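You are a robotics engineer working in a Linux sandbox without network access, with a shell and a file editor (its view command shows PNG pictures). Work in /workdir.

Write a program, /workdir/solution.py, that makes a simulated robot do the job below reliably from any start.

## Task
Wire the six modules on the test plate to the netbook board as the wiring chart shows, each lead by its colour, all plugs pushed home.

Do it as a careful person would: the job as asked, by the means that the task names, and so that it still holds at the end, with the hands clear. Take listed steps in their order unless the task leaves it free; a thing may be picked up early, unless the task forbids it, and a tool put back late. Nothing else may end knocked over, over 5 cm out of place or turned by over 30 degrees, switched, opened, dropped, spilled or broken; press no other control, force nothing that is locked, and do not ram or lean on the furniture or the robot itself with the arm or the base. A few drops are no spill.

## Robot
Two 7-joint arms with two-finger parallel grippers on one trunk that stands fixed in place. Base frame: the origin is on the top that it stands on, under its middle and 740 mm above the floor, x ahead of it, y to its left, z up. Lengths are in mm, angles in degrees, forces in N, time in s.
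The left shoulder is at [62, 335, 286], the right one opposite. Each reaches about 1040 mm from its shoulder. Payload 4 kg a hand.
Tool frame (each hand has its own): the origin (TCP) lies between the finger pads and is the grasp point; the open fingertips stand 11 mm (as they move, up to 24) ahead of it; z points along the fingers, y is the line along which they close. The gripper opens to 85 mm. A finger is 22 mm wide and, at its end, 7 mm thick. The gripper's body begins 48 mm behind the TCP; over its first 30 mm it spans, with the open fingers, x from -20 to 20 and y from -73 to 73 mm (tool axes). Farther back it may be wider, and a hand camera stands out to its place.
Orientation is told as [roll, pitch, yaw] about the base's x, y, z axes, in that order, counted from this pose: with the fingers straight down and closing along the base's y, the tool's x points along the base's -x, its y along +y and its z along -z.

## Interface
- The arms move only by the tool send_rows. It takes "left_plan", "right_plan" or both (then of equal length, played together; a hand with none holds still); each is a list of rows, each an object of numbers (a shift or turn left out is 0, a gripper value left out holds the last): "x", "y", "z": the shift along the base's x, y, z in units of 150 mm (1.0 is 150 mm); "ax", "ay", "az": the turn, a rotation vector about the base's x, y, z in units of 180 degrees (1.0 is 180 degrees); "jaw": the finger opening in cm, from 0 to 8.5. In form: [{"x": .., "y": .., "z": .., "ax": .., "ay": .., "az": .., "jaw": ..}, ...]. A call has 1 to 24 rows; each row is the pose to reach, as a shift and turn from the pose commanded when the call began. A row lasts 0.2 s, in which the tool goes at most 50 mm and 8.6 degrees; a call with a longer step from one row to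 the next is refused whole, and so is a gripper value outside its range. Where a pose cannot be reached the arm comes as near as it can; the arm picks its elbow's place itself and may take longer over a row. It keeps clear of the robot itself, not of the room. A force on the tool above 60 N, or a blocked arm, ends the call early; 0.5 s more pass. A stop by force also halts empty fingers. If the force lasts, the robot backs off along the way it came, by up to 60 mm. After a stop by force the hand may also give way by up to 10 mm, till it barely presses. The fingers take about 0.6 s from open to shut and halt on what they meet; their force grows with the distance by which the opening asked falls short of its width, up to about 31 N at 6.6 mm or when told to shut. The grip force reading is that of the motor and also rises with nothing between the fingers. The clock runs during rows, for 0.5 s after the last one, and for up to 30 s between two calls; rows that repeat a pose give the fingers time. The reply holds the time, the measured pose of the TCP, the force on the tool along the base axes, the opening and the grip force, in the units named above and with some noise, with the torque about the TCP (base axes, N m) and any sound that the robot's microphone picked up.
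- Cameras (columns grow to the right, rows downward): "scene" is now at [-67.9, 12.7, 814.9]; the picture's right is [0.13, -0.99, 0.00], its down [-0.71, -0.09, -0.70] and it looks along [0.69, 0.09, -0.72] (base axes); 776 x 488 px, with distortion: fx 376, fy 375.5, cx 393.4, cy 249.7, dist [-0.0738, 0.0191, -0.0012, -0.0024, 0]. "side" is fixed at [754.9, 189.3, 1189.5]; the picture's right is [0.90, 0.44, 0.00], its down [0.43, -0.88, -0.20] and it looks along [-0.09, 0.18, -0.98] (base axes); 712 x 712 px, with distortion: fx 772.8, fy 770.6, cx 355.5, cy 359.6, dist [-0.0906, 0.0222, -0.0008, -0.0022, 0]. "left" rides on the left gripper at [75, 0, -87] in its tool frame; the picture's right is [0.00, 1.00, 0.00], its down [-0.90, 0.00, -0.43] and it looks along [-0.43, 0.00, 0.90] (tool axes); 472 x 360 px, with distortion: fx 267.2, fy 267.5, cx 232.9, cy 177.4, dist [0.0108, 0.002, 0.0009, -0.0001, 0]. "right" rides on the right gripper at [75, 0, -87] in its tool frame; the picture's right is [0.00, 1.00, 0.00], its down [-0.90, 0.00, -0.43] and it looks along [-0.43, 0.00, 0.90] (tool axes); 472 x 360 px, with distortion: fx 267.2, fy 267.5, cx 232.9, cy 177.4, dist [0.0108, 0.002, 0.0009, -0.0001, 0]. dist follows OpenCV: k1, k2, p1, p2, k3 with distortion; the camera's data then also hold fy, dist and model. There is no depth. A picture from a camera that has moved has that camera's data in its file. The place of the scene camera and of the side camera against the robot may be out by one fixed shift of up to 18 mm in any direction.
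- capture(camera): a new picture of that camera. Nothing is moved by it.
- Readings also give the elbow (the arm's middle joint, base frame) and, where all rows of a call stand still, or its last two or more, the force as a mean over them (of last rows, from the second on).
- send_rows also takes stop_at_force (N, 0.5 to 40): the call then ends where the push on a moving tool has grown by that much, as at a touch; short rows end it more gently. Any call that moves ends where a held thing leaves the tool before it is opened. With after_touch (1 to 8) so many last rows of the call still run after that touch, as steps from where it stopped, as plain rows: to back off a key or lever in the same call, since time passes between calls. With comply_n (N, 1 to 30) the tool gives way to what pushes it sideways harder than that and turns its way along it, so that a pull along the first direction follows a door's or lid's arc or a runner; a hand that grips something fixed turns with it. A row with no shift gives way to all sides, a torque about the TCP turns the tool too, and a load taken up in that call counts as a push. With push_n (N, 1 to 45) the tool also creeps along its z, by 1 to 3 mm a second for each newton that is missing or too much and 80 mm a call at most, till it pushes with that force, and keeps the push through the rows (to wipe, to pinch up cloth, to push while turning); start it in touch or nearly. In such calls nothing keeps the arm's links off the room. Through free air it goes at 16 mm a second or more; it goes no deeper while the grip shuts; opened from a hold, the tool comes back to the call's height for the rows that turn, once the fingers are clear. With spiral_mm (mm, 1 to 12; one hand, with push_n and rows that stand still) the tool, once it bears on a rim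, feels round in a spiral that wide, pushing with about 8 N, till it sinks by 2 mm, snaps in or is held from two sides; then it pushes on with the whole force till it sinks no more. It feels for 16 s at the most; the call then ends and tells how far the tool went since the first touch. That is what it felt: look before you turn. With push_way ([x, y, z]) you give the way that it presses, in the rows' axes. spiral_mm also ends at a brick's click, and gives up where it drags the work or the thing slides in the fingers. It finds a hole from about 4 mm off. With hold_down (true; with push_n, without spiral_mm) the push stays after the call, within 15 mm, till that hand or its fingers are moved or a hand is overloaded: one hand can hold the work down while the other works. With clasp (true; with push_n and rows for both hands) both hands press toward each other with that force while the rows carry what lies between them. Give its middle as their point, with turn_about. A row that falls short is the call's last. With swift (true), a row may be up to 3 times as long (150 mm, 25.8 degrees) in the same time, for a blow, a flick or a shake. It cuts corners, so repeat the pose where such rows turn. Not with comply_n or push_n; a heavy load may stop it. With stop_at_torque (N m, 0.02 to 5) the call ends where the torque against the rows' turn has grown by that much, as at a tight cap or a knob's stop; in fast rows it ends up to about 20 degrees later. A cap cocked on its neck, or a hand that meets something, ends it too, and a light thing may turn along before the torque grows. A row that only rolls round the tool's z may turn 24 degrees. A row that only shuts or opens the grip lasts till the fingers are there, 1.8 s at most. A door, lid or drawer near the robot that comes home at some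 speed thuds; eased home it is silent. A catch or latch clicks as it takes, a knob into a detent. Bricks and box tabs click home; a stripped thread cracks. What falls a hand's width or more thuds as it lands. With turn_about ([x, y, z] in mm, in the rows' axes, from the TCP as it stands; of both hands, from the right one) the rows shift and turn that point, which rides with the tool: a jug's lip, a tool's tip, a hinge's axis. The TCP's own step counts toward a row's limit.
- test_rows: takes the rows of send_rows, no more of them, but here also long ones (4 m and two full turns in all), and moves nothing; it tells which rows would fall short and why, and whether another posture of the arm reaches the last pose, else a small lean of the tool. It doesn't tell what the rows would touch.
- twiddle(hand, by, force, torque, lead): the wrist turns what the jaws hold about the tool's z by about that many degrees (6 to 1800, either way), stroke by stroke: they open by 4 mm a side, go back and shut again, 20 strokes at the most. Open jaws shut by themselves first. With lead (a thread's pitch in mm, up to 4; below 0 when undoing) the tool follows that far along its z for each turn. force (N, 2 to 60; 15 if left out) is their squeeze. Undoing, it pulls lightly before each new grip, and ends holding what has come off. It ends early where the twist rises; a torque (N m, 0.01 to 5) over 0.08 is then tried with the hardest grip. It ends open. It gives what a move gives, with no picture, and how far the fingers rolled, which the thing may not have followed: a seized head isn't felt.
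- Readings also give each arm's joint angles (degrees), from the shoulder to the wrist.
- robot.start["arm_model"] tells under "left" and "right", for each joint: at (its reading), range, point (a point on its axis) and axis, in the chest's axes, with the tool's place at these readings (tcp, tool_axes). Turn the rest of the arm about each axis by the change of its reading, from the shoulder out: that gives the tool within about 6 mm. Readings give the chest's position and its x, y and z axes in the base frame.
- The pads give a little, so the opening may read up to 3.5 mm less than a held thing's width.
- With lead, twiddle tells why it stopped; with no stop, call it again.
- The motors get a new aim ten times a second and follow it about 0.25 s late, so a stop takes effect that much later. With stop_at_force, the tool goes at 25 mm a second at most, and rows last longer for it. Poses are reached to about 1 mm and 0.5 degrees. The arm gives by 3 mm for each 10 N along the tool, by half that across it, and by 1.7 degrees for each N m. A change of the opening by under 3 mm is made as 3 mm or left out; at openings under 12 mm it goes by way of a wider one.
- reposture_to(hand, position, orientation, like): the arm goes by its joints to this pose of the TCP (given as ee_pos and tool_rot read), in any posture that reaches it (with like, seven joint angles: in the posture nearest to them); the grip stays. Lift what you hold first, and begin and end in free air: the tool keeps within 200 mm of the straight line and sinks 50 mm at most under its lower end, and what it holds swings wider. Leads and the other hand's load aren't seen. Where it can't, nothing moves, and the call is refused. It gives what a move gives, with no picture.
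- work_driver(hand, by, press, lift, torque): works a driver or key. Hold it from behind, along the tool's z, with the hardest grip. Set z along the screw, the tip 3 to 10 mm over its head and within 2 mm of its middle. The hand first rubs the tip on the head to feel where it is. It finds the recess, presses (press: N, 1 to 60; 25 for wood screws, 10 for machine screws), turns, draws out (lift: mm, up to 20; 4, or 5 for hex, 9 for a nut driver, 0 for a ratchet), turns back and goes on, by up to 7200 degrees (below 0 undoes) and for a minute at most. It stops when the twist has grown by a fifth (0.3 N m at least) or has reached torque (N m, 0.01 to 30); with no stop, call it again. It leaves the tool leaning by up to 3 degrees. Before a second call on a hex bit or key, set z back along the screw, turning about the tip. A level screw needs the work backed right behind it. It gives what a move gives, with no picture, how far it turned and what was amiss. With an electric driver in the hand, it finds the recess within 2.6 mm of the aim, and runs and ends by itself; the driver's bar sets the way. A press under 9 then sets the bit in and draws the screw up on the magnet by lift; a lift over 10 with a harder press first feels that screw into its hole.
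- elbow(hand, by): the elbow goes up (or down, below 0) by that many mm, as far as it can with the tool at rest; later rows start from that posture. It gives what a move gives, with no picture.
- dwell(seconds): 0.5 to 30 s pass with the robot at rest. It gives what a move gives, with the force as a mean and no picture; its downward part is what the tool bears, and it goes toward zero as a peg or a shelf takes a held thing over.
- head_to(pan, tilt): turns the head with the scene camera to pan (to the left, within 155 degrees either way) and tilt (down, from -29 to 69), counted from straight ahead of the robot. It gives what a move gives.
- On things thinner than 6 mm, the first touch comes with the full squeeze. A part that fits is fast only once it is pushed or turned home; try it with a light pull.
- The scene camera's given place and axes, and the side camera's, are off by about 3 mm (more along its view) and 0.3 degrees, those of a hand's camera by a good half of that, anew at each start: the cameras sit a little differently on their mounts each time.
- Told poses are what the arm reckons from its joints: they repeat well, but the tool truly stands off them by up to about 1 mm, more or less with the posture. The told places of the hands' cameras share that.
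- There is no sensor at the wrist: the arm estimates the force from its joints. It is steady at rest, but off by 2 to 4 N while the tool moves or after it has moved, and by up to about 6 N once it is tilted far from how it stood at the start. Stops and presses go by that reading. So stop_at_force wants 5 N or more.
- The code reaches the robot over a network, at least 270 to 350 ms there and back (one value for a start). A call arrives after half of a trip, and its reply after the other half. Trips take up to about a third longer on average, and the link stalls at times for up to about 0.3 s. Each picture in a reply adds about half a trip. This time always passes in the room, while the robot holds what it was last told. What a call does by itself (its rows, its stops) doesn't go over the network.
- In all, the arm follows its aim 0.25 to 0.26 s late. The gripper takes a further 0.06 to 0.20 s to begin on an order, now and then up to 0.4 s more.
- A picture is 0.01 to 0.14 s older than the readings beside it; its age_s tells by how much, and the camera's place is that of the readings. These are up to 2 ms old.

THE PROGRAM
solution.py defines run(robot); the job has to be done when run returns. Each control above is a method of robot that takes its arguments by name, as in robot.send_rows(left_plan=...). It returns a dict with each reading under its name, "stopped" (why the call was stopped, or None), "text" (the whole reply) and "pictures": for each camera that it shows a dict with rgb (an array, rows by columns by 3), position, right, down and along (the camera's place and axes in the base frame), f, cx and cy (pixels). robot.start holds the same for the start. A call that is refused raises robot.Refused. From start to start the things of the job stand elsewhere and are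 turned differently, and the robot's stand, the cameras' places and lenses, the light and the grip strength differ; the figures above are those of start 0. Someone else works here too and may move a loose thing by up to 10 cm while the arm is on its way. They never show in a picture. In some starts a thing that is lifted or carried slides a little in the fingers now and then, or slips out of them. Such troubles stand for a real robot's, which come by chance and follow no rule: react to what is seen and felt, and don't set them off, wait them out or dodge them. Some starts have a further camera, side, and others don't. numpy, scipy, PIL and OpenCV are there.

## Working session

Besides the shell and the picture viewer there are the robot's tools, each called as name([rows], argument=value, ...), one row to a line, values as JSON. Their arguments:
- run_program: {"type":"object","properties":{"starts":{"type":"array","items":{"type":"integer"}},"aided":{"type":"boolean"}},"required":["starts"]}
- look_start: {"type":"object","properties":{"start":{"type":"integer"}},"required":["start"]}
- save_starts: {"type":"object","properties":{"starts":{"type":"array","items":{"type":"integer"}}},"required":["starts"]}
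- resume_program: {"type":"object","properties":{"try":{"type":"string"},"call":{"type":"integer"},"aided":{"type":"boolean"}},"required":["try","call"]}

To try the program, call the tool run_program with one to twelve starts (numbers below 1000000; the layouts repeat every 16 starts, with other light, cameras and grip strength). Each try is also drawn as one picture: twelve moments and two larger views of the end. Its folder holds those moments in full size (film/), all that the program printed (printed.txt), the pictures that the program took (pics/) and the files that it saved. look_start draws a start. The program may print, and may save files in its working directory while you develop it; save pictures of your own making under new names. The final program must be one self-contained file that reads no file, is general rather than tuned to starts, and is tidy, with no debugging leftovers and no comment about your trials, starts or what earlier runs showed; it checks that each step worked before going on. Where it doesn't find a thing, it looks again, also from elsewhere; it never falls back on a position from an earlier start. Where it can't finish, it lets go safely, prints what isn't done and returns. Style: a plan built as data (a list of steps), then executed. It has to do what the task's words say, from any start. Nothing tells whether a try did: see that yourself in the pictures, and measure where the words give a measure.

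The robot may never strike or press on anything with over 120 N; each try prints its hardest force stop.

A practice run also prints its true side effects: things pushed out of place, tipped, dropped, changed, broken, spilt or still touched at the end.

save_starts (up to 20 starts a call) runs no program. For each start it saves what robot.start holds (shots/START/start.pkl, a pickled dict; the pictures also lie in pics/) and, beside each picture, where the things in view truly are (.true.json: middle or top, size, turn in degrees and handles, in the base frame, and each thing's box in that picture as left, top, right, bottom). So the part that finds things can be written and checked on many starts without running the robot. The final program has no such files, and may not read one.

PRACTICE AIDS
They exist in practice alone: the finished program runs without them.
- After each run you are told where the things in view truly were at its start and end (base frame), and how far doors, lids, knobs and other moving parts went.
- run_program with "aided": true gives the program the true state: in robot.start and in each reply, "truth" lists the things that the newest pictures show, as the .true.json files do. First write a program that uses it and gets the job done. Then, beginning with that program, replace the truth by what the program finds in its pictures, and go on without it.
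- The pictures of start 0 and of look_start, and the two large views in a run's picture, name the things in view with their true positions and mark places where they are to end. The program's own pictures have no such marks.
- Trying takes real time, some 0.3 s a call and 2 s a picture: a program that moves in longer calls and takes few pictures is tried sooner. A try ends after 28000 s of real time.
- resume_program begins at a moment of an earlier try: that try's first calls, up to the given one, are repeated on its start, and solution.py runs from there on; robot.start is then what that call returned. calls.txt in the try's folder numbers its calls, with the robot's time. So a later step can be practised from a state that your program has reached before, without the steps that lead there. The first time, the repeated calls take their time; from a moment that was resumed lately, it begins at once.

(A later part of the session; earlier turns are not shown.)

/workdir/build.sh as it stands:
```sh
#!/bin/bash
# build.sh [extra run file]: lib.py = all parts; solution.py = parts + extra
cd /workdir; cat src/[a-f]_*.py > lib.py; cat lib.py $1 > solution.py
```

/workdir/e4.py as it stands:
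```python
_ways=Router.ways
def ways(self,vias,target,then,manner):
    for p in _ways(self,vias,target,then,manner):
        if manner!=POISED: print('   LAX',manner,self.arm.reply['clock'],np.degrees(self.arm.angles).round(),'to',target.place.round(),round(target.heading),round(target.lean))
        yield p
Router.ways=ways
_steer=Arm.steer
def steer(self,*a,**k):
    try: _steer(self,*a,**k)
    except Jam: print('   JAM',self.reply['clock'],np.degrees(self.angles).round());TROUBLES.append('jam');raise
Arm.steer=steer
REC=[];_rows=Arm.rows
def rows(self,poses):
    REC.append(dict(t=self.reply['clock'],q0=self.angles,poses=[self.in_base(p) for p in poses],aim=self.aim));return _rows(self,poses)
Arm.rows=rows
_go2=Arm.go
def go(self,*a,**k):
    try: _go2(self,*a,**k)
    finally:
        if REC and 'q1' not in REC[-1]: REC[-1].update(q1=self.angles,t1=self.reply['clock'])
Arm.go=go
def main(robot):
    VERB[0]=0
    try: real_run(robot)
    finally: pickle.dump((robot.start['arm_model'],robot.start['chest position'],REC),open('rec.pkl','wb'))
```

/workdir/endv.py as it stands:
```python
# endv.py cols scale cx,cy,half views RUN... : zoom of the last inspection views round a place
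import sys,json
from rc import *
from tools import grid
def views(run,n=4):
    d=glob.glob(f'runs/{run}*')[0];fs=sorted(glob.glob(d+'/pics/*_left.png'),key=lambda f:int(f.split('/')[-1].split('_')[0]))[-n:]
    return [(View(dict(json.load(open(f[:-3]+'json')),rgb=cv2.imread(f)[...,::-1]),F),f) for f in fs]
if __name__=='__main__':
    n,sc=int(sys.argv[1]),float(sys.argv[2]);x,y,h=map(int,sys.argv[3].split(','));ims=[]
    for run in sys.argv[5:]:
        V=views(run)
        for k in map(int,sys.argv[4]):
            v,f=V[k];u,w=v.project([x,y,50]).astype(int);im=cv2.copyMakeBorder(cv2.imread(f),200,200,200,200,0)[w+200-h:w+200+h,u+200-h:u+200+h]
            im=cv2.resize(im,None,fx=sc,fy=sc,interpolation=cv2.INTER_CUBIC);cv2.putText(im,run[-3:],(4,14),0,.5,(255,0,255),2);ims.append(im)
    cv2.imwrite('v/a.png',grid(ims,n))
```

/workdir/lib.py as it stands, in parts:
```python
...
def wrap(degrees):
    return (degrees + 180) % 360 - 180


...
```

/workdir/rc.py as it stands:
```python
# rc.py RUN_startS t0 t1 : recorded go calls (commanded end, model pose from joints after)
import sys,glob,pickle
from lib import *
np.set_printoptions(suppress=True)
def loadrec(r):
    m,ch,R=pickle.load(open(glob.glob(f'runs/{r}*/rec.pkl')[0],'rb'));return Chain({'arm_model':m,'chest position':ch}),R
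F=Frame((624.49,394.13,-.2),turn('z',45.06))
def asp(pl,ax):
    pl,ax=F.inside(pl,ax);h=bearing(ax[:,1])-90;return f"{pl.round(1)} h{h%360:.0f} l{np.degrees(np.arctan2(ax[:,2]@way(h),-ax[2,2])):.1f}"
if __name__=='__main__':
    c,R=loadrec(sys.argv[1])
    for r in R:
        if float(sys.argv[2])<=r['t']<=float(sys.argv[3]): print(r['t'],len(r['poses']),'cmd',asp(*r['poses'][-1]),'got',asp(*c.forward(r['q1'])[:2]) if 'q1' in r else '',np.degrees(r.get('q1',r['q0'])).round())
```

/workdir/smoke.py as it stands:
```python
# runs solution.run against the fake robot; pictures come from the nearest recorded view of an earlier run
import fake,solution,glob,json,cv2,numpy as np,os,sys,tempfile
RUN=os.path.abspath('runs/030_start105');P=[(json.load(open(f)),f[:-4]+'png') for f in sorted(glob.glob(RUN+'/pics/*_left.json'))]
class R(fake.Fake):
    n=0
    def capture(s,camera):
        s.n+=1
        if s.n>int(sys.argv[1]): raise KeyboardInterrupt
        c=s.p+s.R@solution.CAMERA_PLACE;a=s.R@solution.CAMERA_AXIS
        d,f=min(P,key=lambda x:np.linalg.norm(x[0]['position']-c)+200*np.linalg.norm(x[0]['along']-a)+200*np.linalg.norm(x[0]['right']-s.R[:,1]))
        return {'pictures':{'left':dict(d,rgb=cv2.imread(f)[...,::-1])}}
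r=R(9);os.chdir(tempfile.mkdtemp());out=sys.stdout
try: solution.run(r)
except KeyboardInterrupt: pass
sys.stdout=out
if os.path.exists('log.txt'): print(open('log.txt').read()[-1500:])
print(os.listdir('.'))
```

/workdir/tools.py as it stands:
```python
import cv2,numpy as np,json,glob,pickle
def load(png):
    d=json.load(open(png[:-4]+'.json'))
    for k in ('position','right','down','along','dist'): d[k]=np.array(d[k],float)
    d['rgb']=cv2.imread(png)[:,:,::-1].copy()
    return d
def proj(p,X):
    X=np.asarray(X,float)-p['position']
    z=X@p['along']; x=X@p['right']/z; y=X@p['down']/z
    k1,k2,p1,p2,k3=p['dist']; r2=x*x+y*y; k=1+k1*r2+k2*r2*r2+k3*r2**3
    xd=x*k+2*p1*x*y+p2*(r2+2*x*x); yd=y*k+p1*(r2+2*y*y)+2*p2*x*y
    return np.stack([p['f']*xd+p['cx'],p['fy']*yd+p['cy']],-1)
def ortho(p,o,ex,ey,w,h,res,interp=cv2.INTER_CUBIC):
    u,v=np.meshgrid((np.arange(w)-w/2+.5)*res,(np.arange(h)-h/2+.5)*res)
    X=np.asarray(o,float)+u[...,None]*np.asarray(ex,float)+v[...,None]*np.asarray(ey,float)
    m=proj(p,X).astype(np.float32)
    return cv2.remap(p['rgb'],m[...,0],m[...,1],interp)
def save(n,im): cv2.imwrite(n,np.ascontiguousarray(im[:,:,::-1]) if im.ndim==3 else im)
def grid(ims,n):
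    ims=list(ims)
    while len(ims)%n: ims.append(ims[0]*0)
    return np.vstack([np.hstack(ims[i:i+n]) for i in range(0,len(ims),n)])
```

```bash
cd /workdir && python3 - <<'EOF'
import cv2,glob,numpy as np
from tools import grid
ims=[]
for s in (43,18,29,31,17,19):
    fs=sorted(glob.glob(f'runs/045_start{s}/pics/*_left.png'),key=lambda f:int(f.split('/')[-1].split('_')[0]))[-2:]
    for f in fs:
        im=cv2.imread(f)[20:260,110:370].copy();cv2.putText(im,str(s),(4,16),0,.6,(255,0,255),2);ims.append(cv2.resize(im,None,fx=1.2,fy=1.2))
cv2.imwrite('v/a.png',grid(ims,4))
EOF
for s in 17 31 29; do grep -h -E "TROUBLE|grip at|insert|LAX|JAM|stopped" runs/045_start$s/log.txt | cut -c1-130; echo; done; grep -c -E "TROUBLE|LAX|JAM" runs/045*/log.txt
```

```text
   grip at [ 225. -117.    4.] h 102 slant 38 jaw 35 t 82.8
   insert Entry(socket='C', heading=270) t 122.4 gap 17.1
   grip at [  61. -156.    4.] h 149 slant 38 jaw 31 t 158.6
   insert Entry(socket='TOUCHPAD', heading=270) t 206.2 gap 17.1
   grip at [-297.  204.    6.] h 275 slant 32 jaw 25 t 260.9
   insert Entry(socket='SPEAKER', heading=195) t 301.4 gap 11.3
   grip at [-283.  -71.    6.] h 26 slant 50 jaw 25 t 346.6
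   insert Entry(socket='E', heading=60) t 369.6 gap 10.7
    try: main(robot);res='END '+(str(len(JOB[0].room.seated)) if JOB[0] else '')+' '+' | '.join(TROUBLES)

   grip at [170. 153.   4.] h 257 slant 50 jaw 39 t 86.1
   insert Entry(socket='C', heading=270) t 118.3 gap 17.1
   grip at [  85. -160.    4.] h 139 slant 38 jaw 31 t 156.0
   insert Entry(socket='TOUCHPAD', heading=270) t 204.7 gap 17.1
   grip at [-291.  176.    6.] h 269 slant 32 jaw 25 t 262.6
   insert Entry(socket='SPEAKER', heading=270) t 297.8 gap 10.6
   grip at [-225. -117.    6.] h 25 slant 50 jaw 24 t 345.3
   insert Entry(socket='E', heading=60) t 373.1 gap 10.6
    try: main(robot);res='END '+(str(len(JOB[0].room.seated)) if JOB[0] else '')+' '+' | '.join(TROUBLES)

   grip at [257. 239.   4.] h 246 slant 32 jaw 35 t 91.1
   insert Entry(socket='C', heading=90) t 131.7 gap 17.1
   grip at [ 23. 179.   4.] h 234 slant 38 jaw 31 t 194.7
   insert Entry(socket='TOUCHPAD', heading=270) t 218.4 gap 16.8
   grip at [-320.  219.    6.] h 282 slant 32 jaw 29 t 281.1
   insert Entry(socket='SPEAKER', heading=225) t 316.2 gap 10.8
   grip at [-248.  -78.    8.] h 13 slant 50 jaw 29 t 377.3
   insert Entry(socket='E', heading=60) t 401.0 gap 10.8
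    try: main(robot);res='END '+(str(len(JOB[0].room.seated)) if JOB[0] else '')+' '+' | '.join(TROUBLES)

runs/045_start17/log.txt:1
runs/045_start18/log.txt:1
runs/045_start19/log.txt:2
runs/045_start22/log.txt:1
runs/045_start28/log.txt:1
runs/045_start29/log.txt:1
runs/045_start31/log.txt:1
runs/045_start43/log.txt:1
```

View /workdir/v/a.png

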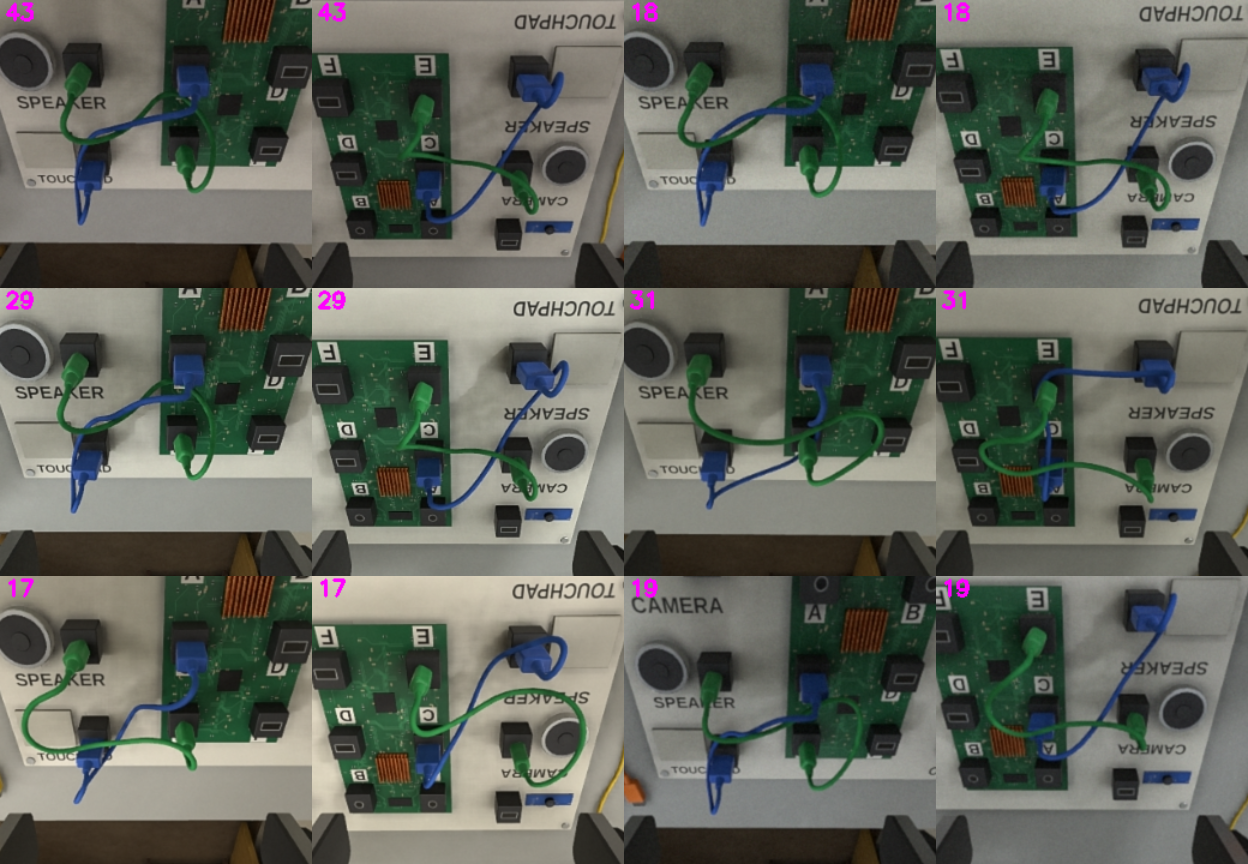

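```bash
cd /workdir
python3 endv.py 5 2.0 -50,-45,62 12 045_start31 042_start543 041_start527 041_start526 042_start545 041_start533 042_start538 041_start529 041_start535 042_start542
```

```text
Traceback (most recent call last):
  File "/workdir/endv.py", line 15, in <module>
    cv2.imwrite('v/a.png',grid(ims,n))
                          ~~~~^^^^^^^
  File "/workdir/tools.py", line 22, in grid
    return np.vstack([np.hstack(ims[i:i+n]) for i in range(0,len(ims),n)])
                      ~~~~~~~~~^^^^^^^^^^^^
ValueError: all the input array dimensions except for the concatenation axis must match exactly, but along dimension 0, the array at index 0 has size 226 and the array at index 1 has size 248
```

View /workdir/v/a.png

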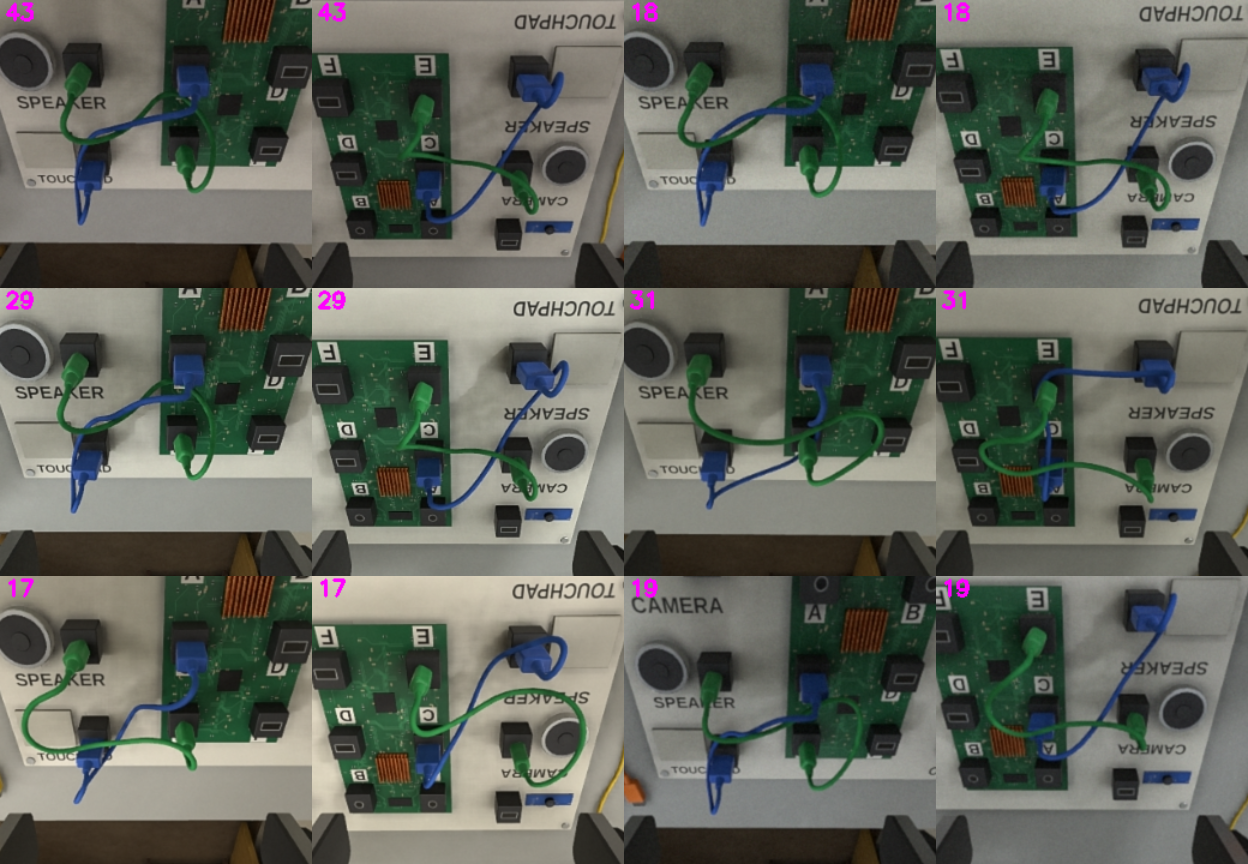

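```bash
cd /workdir && python3 endv.py 6 1.7 -50,-45,62 12 042_start543 041_start527 041_start526 042_start545 041_start533 042_start538 041_start529 041_start535 042_start542 && python3 - <<'EOF'
import cv2,glob,numpy as np
fs=sorted(glob.glob(f'runs/045_start31/pics/*_left.png'),key=lambda f:int(f.split('/')[-1].split('_')[0]))[-2:]
a=cv2.imread('v/a.png');b=np.hstack([cv2.resize(cv2.imread(fs[0])[100:220,170:310],None,fx=3.5,fy=3.5,interpolation=cv2.INTER_CUBIC),cv2.resize(cv2.imread(fs[1])[50:170,160:340],None,fx=3.5,fy=3.5,interpolation=cv2.INTER_CUBIC)])
o=np.zeros((b.shape[0],a.shape[1],3),np.uint8);o[:,:b.shape[1]]=b;cv2.imwrite('v/a.png',np.vstack([a,o]))
EOF
grep -A6 "socket='E'" runs/045_start31/log.txt | cut -c1-100
```

```text
   insert Entry(socket='E', heading=60) t 373.1 gap 10.6
   push -0.7 [-1.  0. 15.] [-31.7 -58.3] False False
   push 13.1 [-2. -0. 25.] [-33.8 -60.1] True True
Traceback (most recent call last):
  File "solution.py", line 1935, in run
    try: main(robot);res='END '+(str(len(JOB[0].room.seated)) if JOB[0] else '')+' '+' | '.join(TROU
         ~~~~^^^^^^^
```

View /workdir/v/a.png

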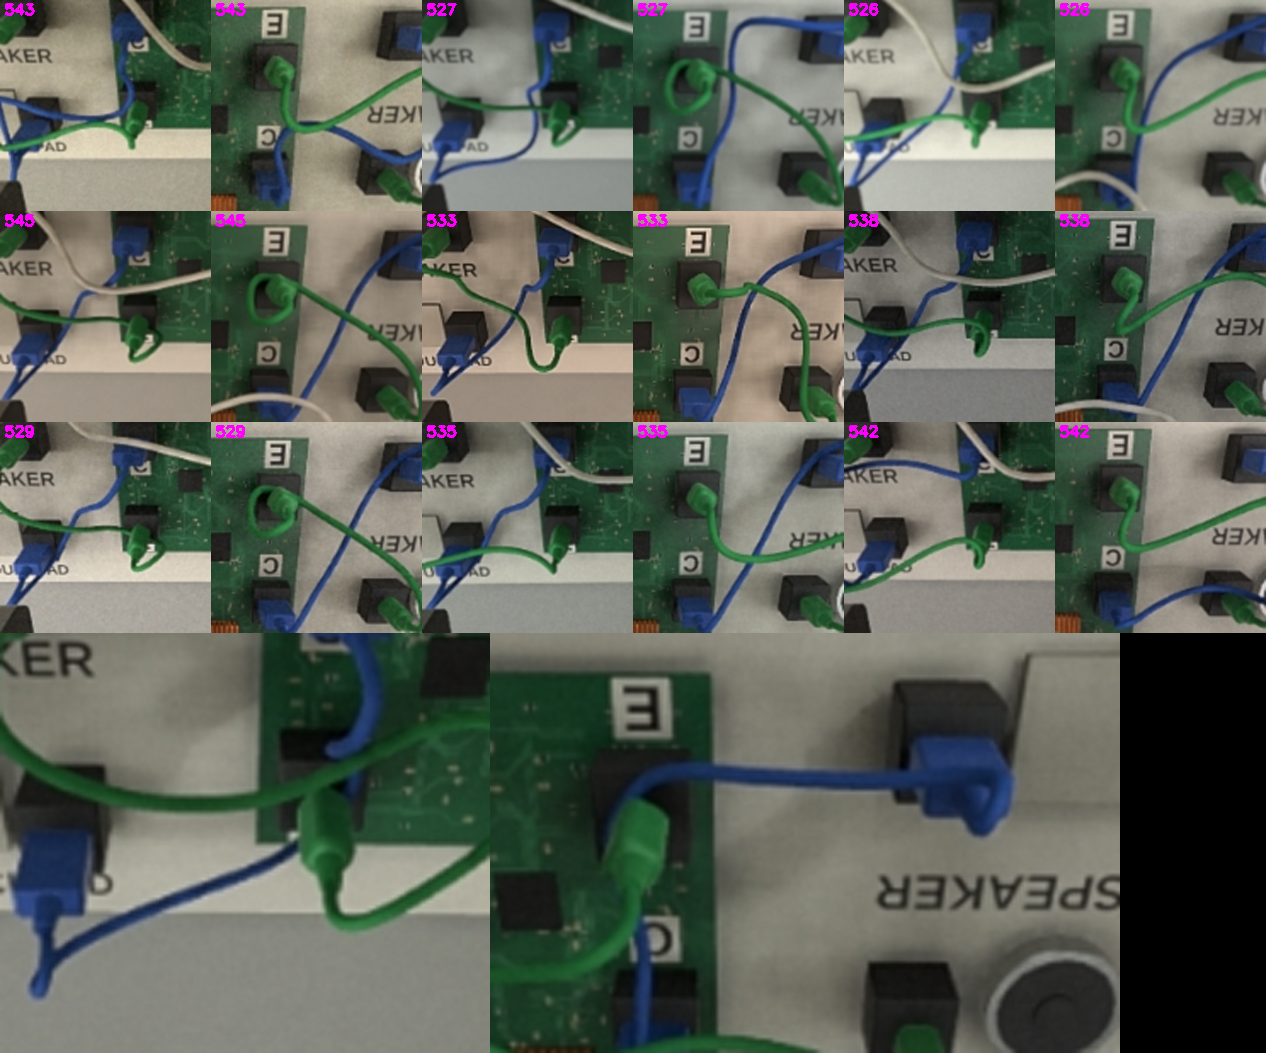

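```bash
cd /workdir && rm -rf src_046 && cp -r src src_046 && cat dev.py e4.py > /tmp/run.py; ./build.sh /tmp/run.py; OMP_NUM_THREADS=1 python3 smoke.py 17 | tail -5
```

```text
      dev 5.0 at z 204.0
      dev 4.0 at z 204.0
   fit 1 blue [-87.8 -69.8  14. ] [-177.8    2.5   91.5] 0.452

['log.txt', 'rec.pkl', 'trouble_57.pkl']
```

run_program(starts=[548,549,550,551,552,553,554,555,556,557,558,559])

```text
start 548: the program ran to its end; ended at 1258 s after 556 calls; force stops 0; side effects: none; picture: runs/046_start548/film.png
truly, at the start (base frame, mm): white lead middle [829.0, 557.0, 2.0]; white plug middle [925.0, 467.0, 5.0], turned 47.0 degrees; white plug middle [733.0, 646.0, 5.0], turned 47.0 degrees; green lead middle [366.0, 258.0, 2.0]; green plug middle [455.0, 158.0, 6.0], turned 41.0 degrees; green plug middle [276.0, 358.0, 6.0], turned 42.0 degrees; blue lead middle [735.0, 569.0, 2.0]; blue plug middle [848.0, 503.0, 5.0], turned 60.0 degrees; blue plug middle [621.0, 635.0, 5.0], turned 60.0 degrees; yellow lead middle [467.0, 276.0, 2.0]; yellow plug middle [544.0, 169.0, 6.0], turned 36.0 degrees; yellow plug middle [390.0, 382.0, 6.0], turned 36.0 degrees; orange lead middle [407.0, 183.0, 3.0]; orange plug middle [485.0, 77.0, 5.0], turned 42.0 degrees; orange plug middle [339.0, 295.0, 6.0], turned 32.0 degrees; red lead middle [845.0, 639.0, 2.0]
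truly, at the end (base frame, mm): white lead middle [584.0, 393.0, 74.0]; white plug middle [503.0, 374.0, 38.0], turned 44.0 degrees; white plug middle [648.0, 416.0, 39.0], turned 45.0 degrees; green lead middle [602.0, 319.0, 52.0]; green plug middle [554.0, 323.0, 35.0], turned -44.0 degrees; green plug middle [643.0, 330.0, 35.0], turned -15.0 degrees; blue lead middle [588.0, 308.0, 62.0]; blue plug middle [602.0, 371.0, 38.0], turned 45.0 degrees; blue plug middle [605.0, 272.0, 38.0], turned 45.0 degrees; yellow lead middle [596.0, 450.0, 68.0]; yellow plug middle [561.0, 412.0, 37.0], turned 105.0 degrees; yellow plug middle [644.0, 515.0, 38.0], turned 74.0 degrees; orange lead middle [715.0, 409.0, 61.0]; orange plug middle [688.0, 376.0, 38.0], turned -135.0 degrees; orange plug middle [695.0, 464.0, 38.0], turned 45.0 degrees; red lead middle [678.0, 441.0, 78.0]
END 12

start 549: the program ran to its end; ended at 1362 s after 589 calls; force stops 0; side effects: none; picture: runs/046_start549/film.png
truly, at the start (base frame, mm): white lead middle [836.0, 573.0, 2.0]; white plug middle [929.0, 479.0, 5.0], turned 45.0 degrees; white plug middle [743.0, 666.0, 5.0], turned 45.0 degrees; green lead middle [340.0, 259.0, 2.0]; green plug middle [447.0, 178.0, 6.0], turned 53.0 degrees; green plug middle [233.0, 339.0, 6.0], turned 53.0 degrees; blue lead middle [748.0, 598.0, 2.0]; blue plug middle [826.0, 492.0, 5.0], turned 37.0 degrees; blue plug middle [669.0, 703.0, 5.0], turned 37.0 degrees; yellow lead middle [468.0, 255.0, 2.0]; yellow plug middle [562.0, 162.0, 6.0], turned 45.0 degrees; yellow plug middle [374.0, 347.0, 6.0], turned 45.0 degrees; orange lead middle [431.0, 217.0, 2.0]; orange plug middle [529.0, 129.0, 5.0], turned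 48.0 degrees; orange plug middle [333.0, 305.0, 5.0], turned 48.0 degrees; red lead middle [785.0, 656.0, 2.0]
truly, at the end (base frame, mm): white lead middle [579.0, 395.0, 90.0]; white plug middle [647.0, 417.0, 38.0], turned -136.0 degrees; white plug middle [503.0, 374.0, 38.0], turned 46.0 degrees; green lead middle [587.0, 304.0, 74.0]; green plug middle [643.0, 330.0, 36.0], turned 15.0 degrees; green plug middle [554.0, 323.0, 36.0], turned -30.0 degrees; blue lead middle [605.0, 307.0, 59.0]; blue plug middle [604.0, 273.0, 38.0], turned -135.0 degrees; blue plug middle [602.0, 371.0, 38.0], turned -134.0 degrees; yellow lead middle [594.0, 446.0, 64.0]; yellow plug middle [561.0, 412.0, 37.0], turned 105.0 degrees; yellow plug middle [644.0, 515.0, 38.0], turned 74.0 degrees; orange lead middle [704.0, 404.0, 55.0]; orange plug middle [688.0, 376.0, 38.0], turned -136.0 degrees; orange plug middle [695.0, 465.0, 38.0], turned 44.0 degrees; red lead middle [677.0, 441.0, 77.0]
END 12 147:stopped in row 4 (left hand): the held t

start 550: the program ran to its end; ended at 1273 s after 551 calls; force stops 0; side effects: none; picture: runs/046_start550/film.png
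truly, at the start (base frame, mm): white lead middle [797.0, 629.0, 2.0]; white plug middle [879.0, 526.0, 5.0], turned 39.0 degrees; white plug middle [714.0, 731.0, 5.0], turned 39.0 degrees; green lead middle [396.0, 159.0, 2.0]; green plug middle [485.0, 58.0, 6.0], turned 42.0 degrees; green plug middle [307.0, 259.0, 6.0], turned 42.0 degrees; blue lead middle [706.0, 618.0, 2.0]; blue plug middle [815.0, 544.0, 5.0], turned 56.0 degrees; blue plug middle [597.0, 691.0, 5.0], turned 56.0 degrees; yellow lead middle [495.0, 232.0, 2.0]; yellow plug middle [596.0, 148.0, 6.0], turned 50.0 degrees; yellow plug middle [394.0, 316.0, 6.0], turned 50.0 degrees; orange lead middle [458.0, 197.0, 2.0]; orange plug middle [550.0, 103.0, 5.0], turned 45.0 degrees; orange plug middle [366.0, 290.0, 5.0], turned 44.0 degrees; red lead middle [841.0, 649.0, 2.0]
truly, at the end (base frame, mm): white lead middle [563.0, 384.0, 67.0]; white plug middle [647.0, 416.0, 38.0], turned -135.0 degrees; white plug middle [503.0, 374.0, 38.0], turned -135.0 degrees; green lead middle [604.0, 340.0, 65.0]; green plug middle [643.0, 330.0, 36.0], turned 15.0 degrees; green plug middle [554.0, 323.0, 36.0], turned 1.0 degrees; blue lead middle [596.0, 301.0, 59.0]; blue plug middle [602.0, 371.0, 38.0], turned 46.0 degrees; blue plug middle [604.0, 272.0, 38.0], turned 45.0 degrees; yellow lead middle [601.0, 448.0, 79.0]; yellow plug middle [561.0, 412.0, 37.0], turned 105.0 degrees; yellow plug middle [644.0, 516.0, 38.0], turned 75.0 degrees; orange lead middle [715.0, 416.0, 64.0]; orange plug middle [688.0, 376.0, 38.0], turned -135.0 degrees; orange plug middle [695.0, 464.0, 38.0], turned 45.0 degrees; red lead middle [677.0, 442.0, 77.0]
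END 12

start 551: the program ran to its end; ended at 1288 s after 551 calls; force stops 0; side effects: none; picture: runs/046_start551/film.png
truly, at the start (base frame, mm): white lead middle [853.0, 573.0, 2.0]; white plug middle [968.0, 509.0, 5.0], turned 61.0 degrees; white plug middle [738.0, 637.0, 5.0], turned 61.0 degrees; green lead middle [348.0, 227.0, 2.0]; green plug middle [427.0, 118.0, 6.0], turned 36.0 degrees; green plug middle [269.0, 335.0, 6.0], turned 36.0 degrees; blue lead middle [758.0, 577.0, 2.0]; blue plug middle [839.0, 473.0, 5.0], turned 38.0 degrees; blue plug middle [677.0, 680.0, 5.0], turned 38.0 degrees; yellow lead middle [497.0, 234.0, 2.0]; yellow plug middle [586.0, 137.0, 6.0], turned 43.0 degrees; yellow plug middle [408.0, 331.0, 6.0], turned 43.0 degrees; orange lead middle [423.0, 257.0, 2.0]; orange plug middle [509.0, 157.0, 5.0], turned 41.0 degrees; orange plug middle [337.0, 356.0, 5.0], turned 41.0 degrees; red lead middle [813.0, 672.0, 2.0]
truly, at the end (base frame, mm): white lead middle [576.0, 407.0, 74.0]; white plug middle [647.0, 417.0, 38.0], turned -136.0 degrees; white plug middle [503.0, 374.0, 38.0], turned 45.0 degrees; green lead middle [586.0, 303.0, 76.0]; green plug middle [643.0, 330.0, 35.0], turned 15.0 degrees; green plug middle [554.0, 323.0, 35.0], turned -30.0 degrees; blue lead middle [596.0, 304.0, 60.0]; blue plug middle [605.0, 272.0, 38.0], turned -135.0 degrees; blue plug middle [602.0, 371.0, 38.0], turned -134.0 degrees; yellow lead middle [602.0, 448.0, 80.0]; yellow plug middle [644.0, 516.0, 37.0], turned -105.0 degrees; yellow plug middle [561.0, 412.0, 37.0], turned -75.0 degrees; orange lead middle [714.0, 409.0, 60.0]; orange plug middle [688.0, 376.0, 38.0], turned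 -135.0 degrees; orange plug middle [695.0, 464.0, 38.0], turned 45.0 degrees; red lead middle [678.0, 442.0, 77.0]
END 12

start 552: the program ran to its end; ended at 1289 s after 550 calls; force stops 0; side effects: none; picture: runs/046_start552/film.png
truly, at the start (base frame, mm): white lead middle [741.0, 607.0, 2.0]; white plug middle [853.0, 537.0, 5.0], turned 63.0 degrees; white plug middle [639.0, 689.0, 5.0], turned 50.0 degrees; green lead middle [393.0, 158.0, 2.0]; green plug middle [464.0, 44.0, 6.0], turned 32.0 degrees; green plug middle [321.0, 271.0, 6.0], turned 32.0 degrees; blue lead middle [773.0, 559.0, 3.0]; blue plug middle [882.0, 485.0, 5.0], turned 61.0 degrees; blue plug middle [674.0, 645.0, 6.0], turned 45.0 degrees; yellow lead middle [483.0, 254.0, 2.0]; yellow plug middle [569.0, 155.0, 6.0], turned 41.0 degrees; yellow plug middle [395.0, 353.0, 6.0], turned 41.0 degrees; orange lead middle [433.0, 186.0, 2.0]; orange plug middle [504.0, 76.0, 5.0], turned 33.0 degrees; orange plug middle [360.0, 296.0, 5.0], turned 33.0 degrees; red lead middle [765.0, 663.0, 2.0]
truly, at the end (base frame, mm): white lead middle [580.0, 385.0, 88.0]; white plug middle [647.0, 417.0, 38.0], turned -135.0 degrees; white plug middle [503.0, 374.0, 39.0], turned 46.0 degrees; green lead middle [586.0, 304.0, 75.0]; green plug middle [643.0, 330.0, 35.0], turned 15.0 degrees; green plug middle [554.0, 323.0, 36.0], turned -30.0 degrees; blue lead middle [594.0, 306.0, 64.0]; blue plug middle [602.0, 371.0, 38.0], turned 46.0 degrees; blue plug middle [604.0, 272.0, 39.0], turned 45.0 degrees; yellow lead middle [611.0, 444.0, 75.0]; yellow plug middle [644.0, 516.0, 38.0], turned -106.0 degrees; yellow plug middle [561.0, 412.0, 37.0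], turned -75.0 degrees; orange lead middle [696.0, 404.0, 55.0]; orange plug middle [688.0, 376.0, 38.0], turned -135.0 degrees; orange plug middle [695.0, 465.0, 38.0], turned 45.0 degrees; red lead middle [677.0, 444.0, 77.0]
END 12

start 553: the program ran to its end; ended at 1410 s after 629 calls; force stops 0; side effects: none; picture: runs/046_start553/film.png
truly, at the start (base frame, mm): white lead middle [817.0, 570.0, 2.0]; white plug middle [907.0, 475.0, 5.0], turned 44.0 degrees; white plug middle [719.0, 659.0, 5.0], turned 50.0 degrees; green lead middle [393.0, 270.0, 2.0]; green plug middle [500.0, 190.0, 6.0], turned 52.0 degrees; green plug middle [289.0, 354.0, 6.0], turned 47.0 degrees; blue lead middle [749.0, 596.0, 2.0]; blue plug middle [848.0, 511.0, 5.0], turned 54.0 degrees; blue plug middle [678.0, 703.0, 5.0], turned 20.0 degrees; yellow lead middle [499.0, 224.0, 2.0]; yellow plug middle [588.0, 127.0, 6.0], turned 42.0 degrees; yellow plug middle [410.0, 321.0, 6.0], turned 42.0 degrees; orange lead middle [445.0, 193.0, 3.0]; orange plug middle [522.0, 87.0, 5.0], turned 36.0 degrees; orange plug middle [372.0, 303.0, 5.0], turned 31.0 degrees; red lead middle [866.0, 622.0, 2.0]
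truly, at the end (base frame, mm): white lead middle [579.0, 394.0, 90.0]; white plug middle [647.0, 417.0, 38.0], turned -136.0 degrees; white plug middle [503.0, 374.0, 38.0], turned 45.0 degrees; green lead middle [588.0, 304.0, 73.0]; green plug middle [643.0, 330.0, 36.0], turned 14.0 degrees; green plug middle [554.0, 323.0, 35.0], turned -30.0 degrees; blue lead middle [596.0, 305.0, 59.0]; blue plug middle [605.0, 272.0, 38.0], turned -135.0 degrees; blue plug middle [602.0, 371.0, 38.0], turned -133.0 degrees; yellow lead middle [595.0, 449.0, 68.0]; yellow plug middle [561.0, 412.0, 37.0], turned 105.0 degrees; yellow plug middle [644.0, 515.0, 38.0], turned 74.0 degrees; orange lead middle [713.0, 409.0, 59.0]; orange plug middle [695.0, 464.0, 38.0], turned -135.0 degrees; orange plug middle [688.0, 375.0, 38.0], turned 45.0 degrees; red lead middle [677.0, 442.0, 77.0]
END 12

start 554: the program ran to its end; ended at 1424 s after 619 calls; force stops 0; side effects: none; picture: runs/046_start554/film.png
truly, at the start (base frame, mm): white lead middle [827.0, 568.0, 2.0]; white plug middle [918.0, 473.0, 5.0], turned 44.0 degrees; white plug middle [735.0, 662.0, 5.0], turned 44.0 degrees; green lead middle [333.0, 262.0, 2.0]; green plug middle [429.0, 168.0, 6.0], turned 46.0 degrees; green plug middle [237.0, 355.0, 6.0], turned 46.0 degrees; blue lead middle [772.0, 565.0, 2.0]; blue plug middle [865.0, 472.0, 5.0], turned 45.0 degrees; blue plug middle [679.0, 657.0, 5.0], turned 45.0 degrees; yellow lead middle [467.0, 261.0, 2.0]; yellow plug middle [569.0, 177.0, 6.0], turned 51.0 degrees; yellow plug middle [365.0, 345.0, 6.0], turned 51.0 degrees; orange lead middle [443.0, 232.0, 2.0]; orange plug middle [540.0, 144.0, 5.0],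 turned 48.0 degrees; orange plug middle [345.0, 319.0, 5.0], turned 48.0 degrees; red lead middle [753.0, 674.0, 2.0]
truly, at the end (base frame, mm): white lead middle [583.0, 383.0, 85.0]; white plug middle [647.0, 417.0, 38.0], turned -135.0 degrees; white plug middle [503.0, 374.0, 38.0], turned 45.0 degrees; green lead middle [608.0, 339.0, 74.0]; green plug middle [554.0, 323.0, 35.0], turned -165.0 degrees; green plug middle [643.0, 330.0, 35.0], turned -165.0 degrees; blue lead middle [609.0, 307.0, 55.0]; blue plug middle [602.0, 371.0, 38.0], turned -136.0 degrees; blue plug middle [605.0, 272.0, 38.0], turned 45.0 degrees; yellow lead middle [595.0, 446.0, 64.0]; yellow plug middle [561.0, 412.0, 37.0], turned 105.0 degrees; yellow plug middle [644.0, 515.0, 39.0], turned 74.0 degrees; orange lead middle [703.0, 405.0, 54.0]; orange plug middle [688.0, 376.0, 38.0], turned -136.0 degrees; orange plug middle [695.0, 464.0, 38.0], turned 44.0 degrees; red lead middle [679.0, 441.0, 76.0]
END 12 754:the hand has no room

start 555: the program ran to its end; ended at 1269 s after 545 calls; force stops 0; side effects: none; picture: runs/046_start555/film.png
truly, at the start (base frame, mm): white lead middle [821.0, 557.0, 2.0]; white plug middle [913.0, 463.0, 5.0], turned 45.0 degrees; white plug middle [729.0, 651.0, 5.0], turned 45.0 degrees; green lead middle [388.0, 273.0, 2.0]; green plug middle [463.0, 162.0, 6.0], turned 34.0 degrees; green plug middle [312.0, 384.0, 6.0], turned 34.0 degrees; blue lead middle [766.0, 550.0, 2.0]; blue plug middle [859.0, 457.0, 5.0], turned 45.0 degrees; blue plug middle [673.0, 642.0, 5.0], turned 45.0 degrees; yellow lead middle [454.0, 289.0, 2.0]; yellow plug middle [546.0, 195.0, 6.0], turned 45.0 degrees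; yellow plug middle [361.0, 382.0, 6.0], turned 44.0 degrees; orange lead middle [460.0, 209.0, 2.0]; orange plug middle [543.0, 106.0, 5.0], turned 39.0 degrees; orange plug middle [377.0, 310.0, 5.0], turned 39.0 degrees; red lead middle [827.0, 600.0, 2.0]
truly, at the end (base frame, mm): white lead middle [582.0, 378.0, 73.0]; white plug middle [647.0, 417.0, 38.0], turned -136.0 degrees; white plug middle [503.0, 374.0, 38.0], turned 45.0 degrees; green lead middle [606.0, 332.0, 61.0]; green plug middle [643.0, 330.0, 36.0], turned 15.0 degrees; green plug middle [554.0, 323.0, 35.0], turned 0.0 degrees; blue lead middle [606.0, 308.0, 53.0]; blue plug middle [602.0, 371.0, 38.0], turned 45.0 degrees; blue plug middle [605.0, 272.0, 38.0], turned 45.0 degrees; yellow lead middle [602.0, 448.0, 79.0]; yellow plug middle [561.0, 413.0, 38.0], turned 105.0 degrees; yellow plug middle [644.0, 516.0, 37.0], turned 75.0 degrees; orange lead middle [715.0, 424.0, 71.0]; orange plug middle [695.0, 465.0, 38.0], turned -136.0 degrees; orange plug middle [688.0, 376.0, 38.0], turned 45.0 degrees; red lead middle [677.0, 441.0, 76.0]
END 12

start 556: the program ran to its end; ended at 1272 s after 531 calls; force stops 0; side effects: none; picture: runs/046_start556/film.png
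truly, at the start (base frame, mm): white lead middle [815.0, 584.0, 2.0]; white plug middle [915.0, 497.0, 5.0], turned 49.0 degrees; white plug middle [716.0, 670.0, 5.0], turned 49.0 degrees; green lead middle [382.0, 192.0, 2.0]; green plug middle [489.0, 111.0, 6.0], turned 53.0 degrees; green plug middle [275.0, 272.0, 6.0], turned 53.0 degrees; blue lead middle [770.0, 552.0, 2.0]; blue plug middle [856.0, 453.0, 5.0], turned 41.0 degrees; blue plug middle [684.0, 652.0, 5.0], turned 41.0 degrees; yellow lead middle [390.0, 312.0, 2.0]; yellow plug middle [499.0, 237.0, 6.0], turned 55.0 degrees; yellow plug middle [282.0, 387.0, 6.0], turned 55.0 degrees; orange lead middle [492.0, 218.0, 2.0]; orange plug middle [609.0, 158.0, 5.0], turned 63.0 degrees; orange plug middle [375.0, 277.0, 5.0], turned 63.0 degrees; red lead middle [863.0, 627.0, 2.0]
truly, at the end (base frame, mm): white lead middle [582.0, 374.0, 74.0]; white plug middle [647.0, 417.0, 38.0], turned -136.0 degrees; white plug middle [503.0, 374.0, 38.0], turned 45.0 degrees; green lead middle [605.0, 341.0, 66.0]; green plug middle [643.0, 330.0, 35.0], turned 15.0 degrees; green plug middle [554.0, 323.0, 36.0], turned 1.0 degrees; blue lead middle [595.0, 305.0, 57.0]; blue plug middle [602.0, 371.0, 38.0], turned 45.0 degrees; blue plug middle [605.0, 272.0, 38.0], turned 45.0 degrees; yellow lead middle [596.0, 445.0, 63.0]; yellow plug middle [561.0, 412.0, 37.0], turned 105.0 degrees; yellow plug middle [644.0, 515.0, 38.0], turned 75.0 degrees; orange lead middle [715.0, 410.0, 60.0]; orange plug middle [695.0, 464.0, 38.0], turned -136.0 degrees; orange plug middle [688.0, 376.0, 38.0], turned 45.0 degrees; red lead middle [674.0, 441.0, 75.0]
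END 12

start 557: the program ran to its end; ended at 1315 s after 563 calls; force stops 0; side effects: none; picture: runs/046_start557/film.png
truly, at the start (base frame, mm): white lead middle [797.0, 620.0, 2.0]; white plug middle [872.0, 511.0, 5.0], turned 35.0 degrees; white plug middle [723.0, 728.0, 5.0], turned 35.0 degrees; green lead middle [337.0, 238.0, 2.0]; green plug middle [436.0, 148.0, 6.0], turned 48.0 degrees; green plug middle [238.0, 328.0, 6.0], turned 48.0 degrees; blue lead middle [708.0, 638.0, 2.0]; blue plug middle [779.0, 527.0, 5.0], turned 33.0 degrees; blue plug middle [636.0, 748.0, 5.0], turned 33.0 degrees; yellow lead middle [399.0, 270.0, 2.0]; yellow plug middle [513.0, 203.0, 6.0], turned 60.0 degrees; yellow plug middle [285.0, 337.0, 6.0], turned 60.0 degrees; orange lead middle [419.0, 208.0, 2.0]; orange plug middle [528.0, 134.0, 5.0], turned 56.0 degrees; orange plug middle [310.0, 282.0, 5.0], turned 56.0 degrees; red lead middle [766.0, 691.0, 2.0]
truly, at the end (base frame, mm): white lead middle [583.0, 376.0, 76.0]; white plug middle [647.0, 417.0, 38.0], turned -136.0 degrees; white plug middle [503.0, 374.0, 38.0], turned 46.0 degrees; green lead middle [604.0, 339.0, 66.0]; green plug middle [643.0, 330.0, 36.0], turned 15.0 degrees; green plug middle [554.0, 323.0, 35.0], turned 0.0 degrees; blue lead middle [597.0, 304.0, 57.0]; blue plug middle [604.0, 272.0, 38.0], turned -135.0 degrees; blue plug middle [602.0, 371.0, 38.0], turned -134.0 degrees; yellow lead middle [602.0, 447.0, 79.0]; yellow plug middle [561.0, 412.0, 37.0], turned 105.0 degrees; yellow plug middle [644.0, 515.0, 39.0], turned 75.0 degrees; orange lead middle [714.0, 409.0, 59.0]; orange plug middle [695.0, 465.0, 38.0], turned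 -136.0 degrees; orange plug middle [688.0, 375.0, 39.0], turned 45.0 degrees; red lead middle [675.0, 439.0, 74.0]
END 12

start 558: the program ran to its end; ended at 1309 s after 565 calls; force stops 0; side effects: none; picture: runs/046_start558/film.png
truly, at the start (base frame, mm): white lead middle [812.0, 572.0, 2.0]; white plug middle [908.0, 482.0, 5.0], turned 47.0 degrees; white plug middle [715.0, 662.0, 5.0], turned 47.0 degrees; green lead middle [405.0, 165.0, 2.0]; green plug middle [508.0, 79.0, 6.0], turned 50.0 degrees; green plug middle [302.0, 251.0, 6.0], turned 50.0 degrees; blue lead middle [690.0, 640.0, 2.0]; blue plug middle [795.0, 560.0, 5.0], turned 53.0 degrees; blue plug middle [585.0, 720.0, 5.0], turned 53.0 degrees; yellow lead middle [471.0, 253.0, 2.0]; yellow plug middle [569.0, 166.0, 6.0], turned 49.0 degrees; yellow plug middle [372.0, 340.0, 6.0], turned 48.0 degrees; orange lead middle [454.0, 196.0, 2.0]; orange plug middle [539.0, 96.0, 5.0], turned 41.0 degrees; orange plug middle [368.0, 296.0, 5.0], turned 41.0 degrees; red lead middle [797.0, 663.0, 2.0]
truly, at the end (base frame, mm): white lead middle [581.0, 385.0, 85.0]; white plug middle [647.0, 417.0, 38.0], turned -135.0 degrees; white plug middle [503.0, 374.0, 38.0], turned 45.0 degrees; green lead middle [591.0, 307.0, 71.0]; green plug middle [643.0, 330.0, 35.0], turned 15.0 degrees; green plug middle [554.0, 323.0, 35.0], turned -14.0 degrees; blue lead middle [603.0, 326.0, 53.0]; blue plug middle [602.0, 372.0, 38.0], turned -135.0 degrees; blue plug middle [605.0, 272.0, 38.0], turned 45.0 degrees; yellow lead middle [613.0, 443.0, 76.0]; yellow plug middle [561.0, 412.0, 37.0], turned 105.0 degrees; yellow plug middle [644.0, 516.0, 38.0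], turned 75.0 degrees; orange lead middle [699.0, 434.0, 77.0]; orange plug middle [688.0, 375.0, 38.0], turned -135.0 degrees; orange plug middle [695.0, 465.0, 38.0], turned 46.0 degrees; red lead middle [678.0, 442.0, 78.0]
END 12

start 559: the program ran to its end; ended at 1853 s after 852 calls; force stops 0; side effects: none; picture: runs/046_start559/film.png
truly, at the start (base frame, mm): white lead middle [800.0, 583.0, 2.0]; white plug middle [884.0, 482.0, 5.0], turned 37.0 degrees; white plug middle [721.0, 687.0, 5.0], turned 32.0 degrees; green lead middle [387.0, 228.0, 2.0]; green plug middle [482.0, 134.0, 6.0], turned 42.0 degrees; green plug middle [289.0, 319.0, 6.0], turned 44.0 degrees; blue lead middle [737.0, 544.0, 2.0]; blue plug middle [840.0, 462.0, 5.0], turned 52.0 degrees; blue plug middle [633.0, 625.0, 5.0], turned 52.0 degrees; yellow lead middle [447.0, 280.0, 2.0]; yellow plug middle [527.0, 176.0, 6.0], turned 38.0 degrees; yellow plug middle [366.0, 383.0, 6.0], turned 38.0 degrees; orange lead middle [429.0, 182.0, 4.0]; orange plug middle [509.0, 78.0, 5.0], turned 39.0 degrees; orange plug middle [350.0, 287.0, 5.0], turned 37.0 degrees; red lead middle [801.0, 636.0, 3.0]
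truly, at the end (base frame, mm): white lead middle [582.0, 375.0, 76.0]; white plug middle [647.0, 417.0, 38.0], turned -136.0 degrees; white plug middle [503.0, 374.0, 38.0], turned 45.0 degrees; green lead middle [614.0, 326.0, 92.0]; green plug middle [554.0, 323.0, 35.0], turned -45.0 degrees; green plug middle [643.0, 330.0, 37.0], turned 137.0 degrees; blue lead middle [626.0, 318.0, 55.0]; blue plug middle [605.0, 273.0, 38.0], turned -135.0 degrees; blue plug middle [602.0, 371.0, 38.0], turned 44.0 degrees; yellow lead middle [594.0, 446.0, 63.0]; yellow plug middle [561.0, 412.0, 37.0], turned 105.0 degrees; yellow plug middle [644.0, 515.0, 38.0], turned 74.0 degrees; orange lead middle [718.0, 407.0, 68.0]; orange plug middle [695.0, 464.0, 38.0], turned -135.0 degrees; orange plug middle [688.0, 375.0, 38.0], turned 45.0 degrees; red lead middle [671.0, 434.0, 70.0]
END 12 970:the plug does not go home | 1005:the plug is not where it was seen | 1044:the plug is not where it was seen | 1203:the free end had to be laid out anew | 1248:the arm fell short
```

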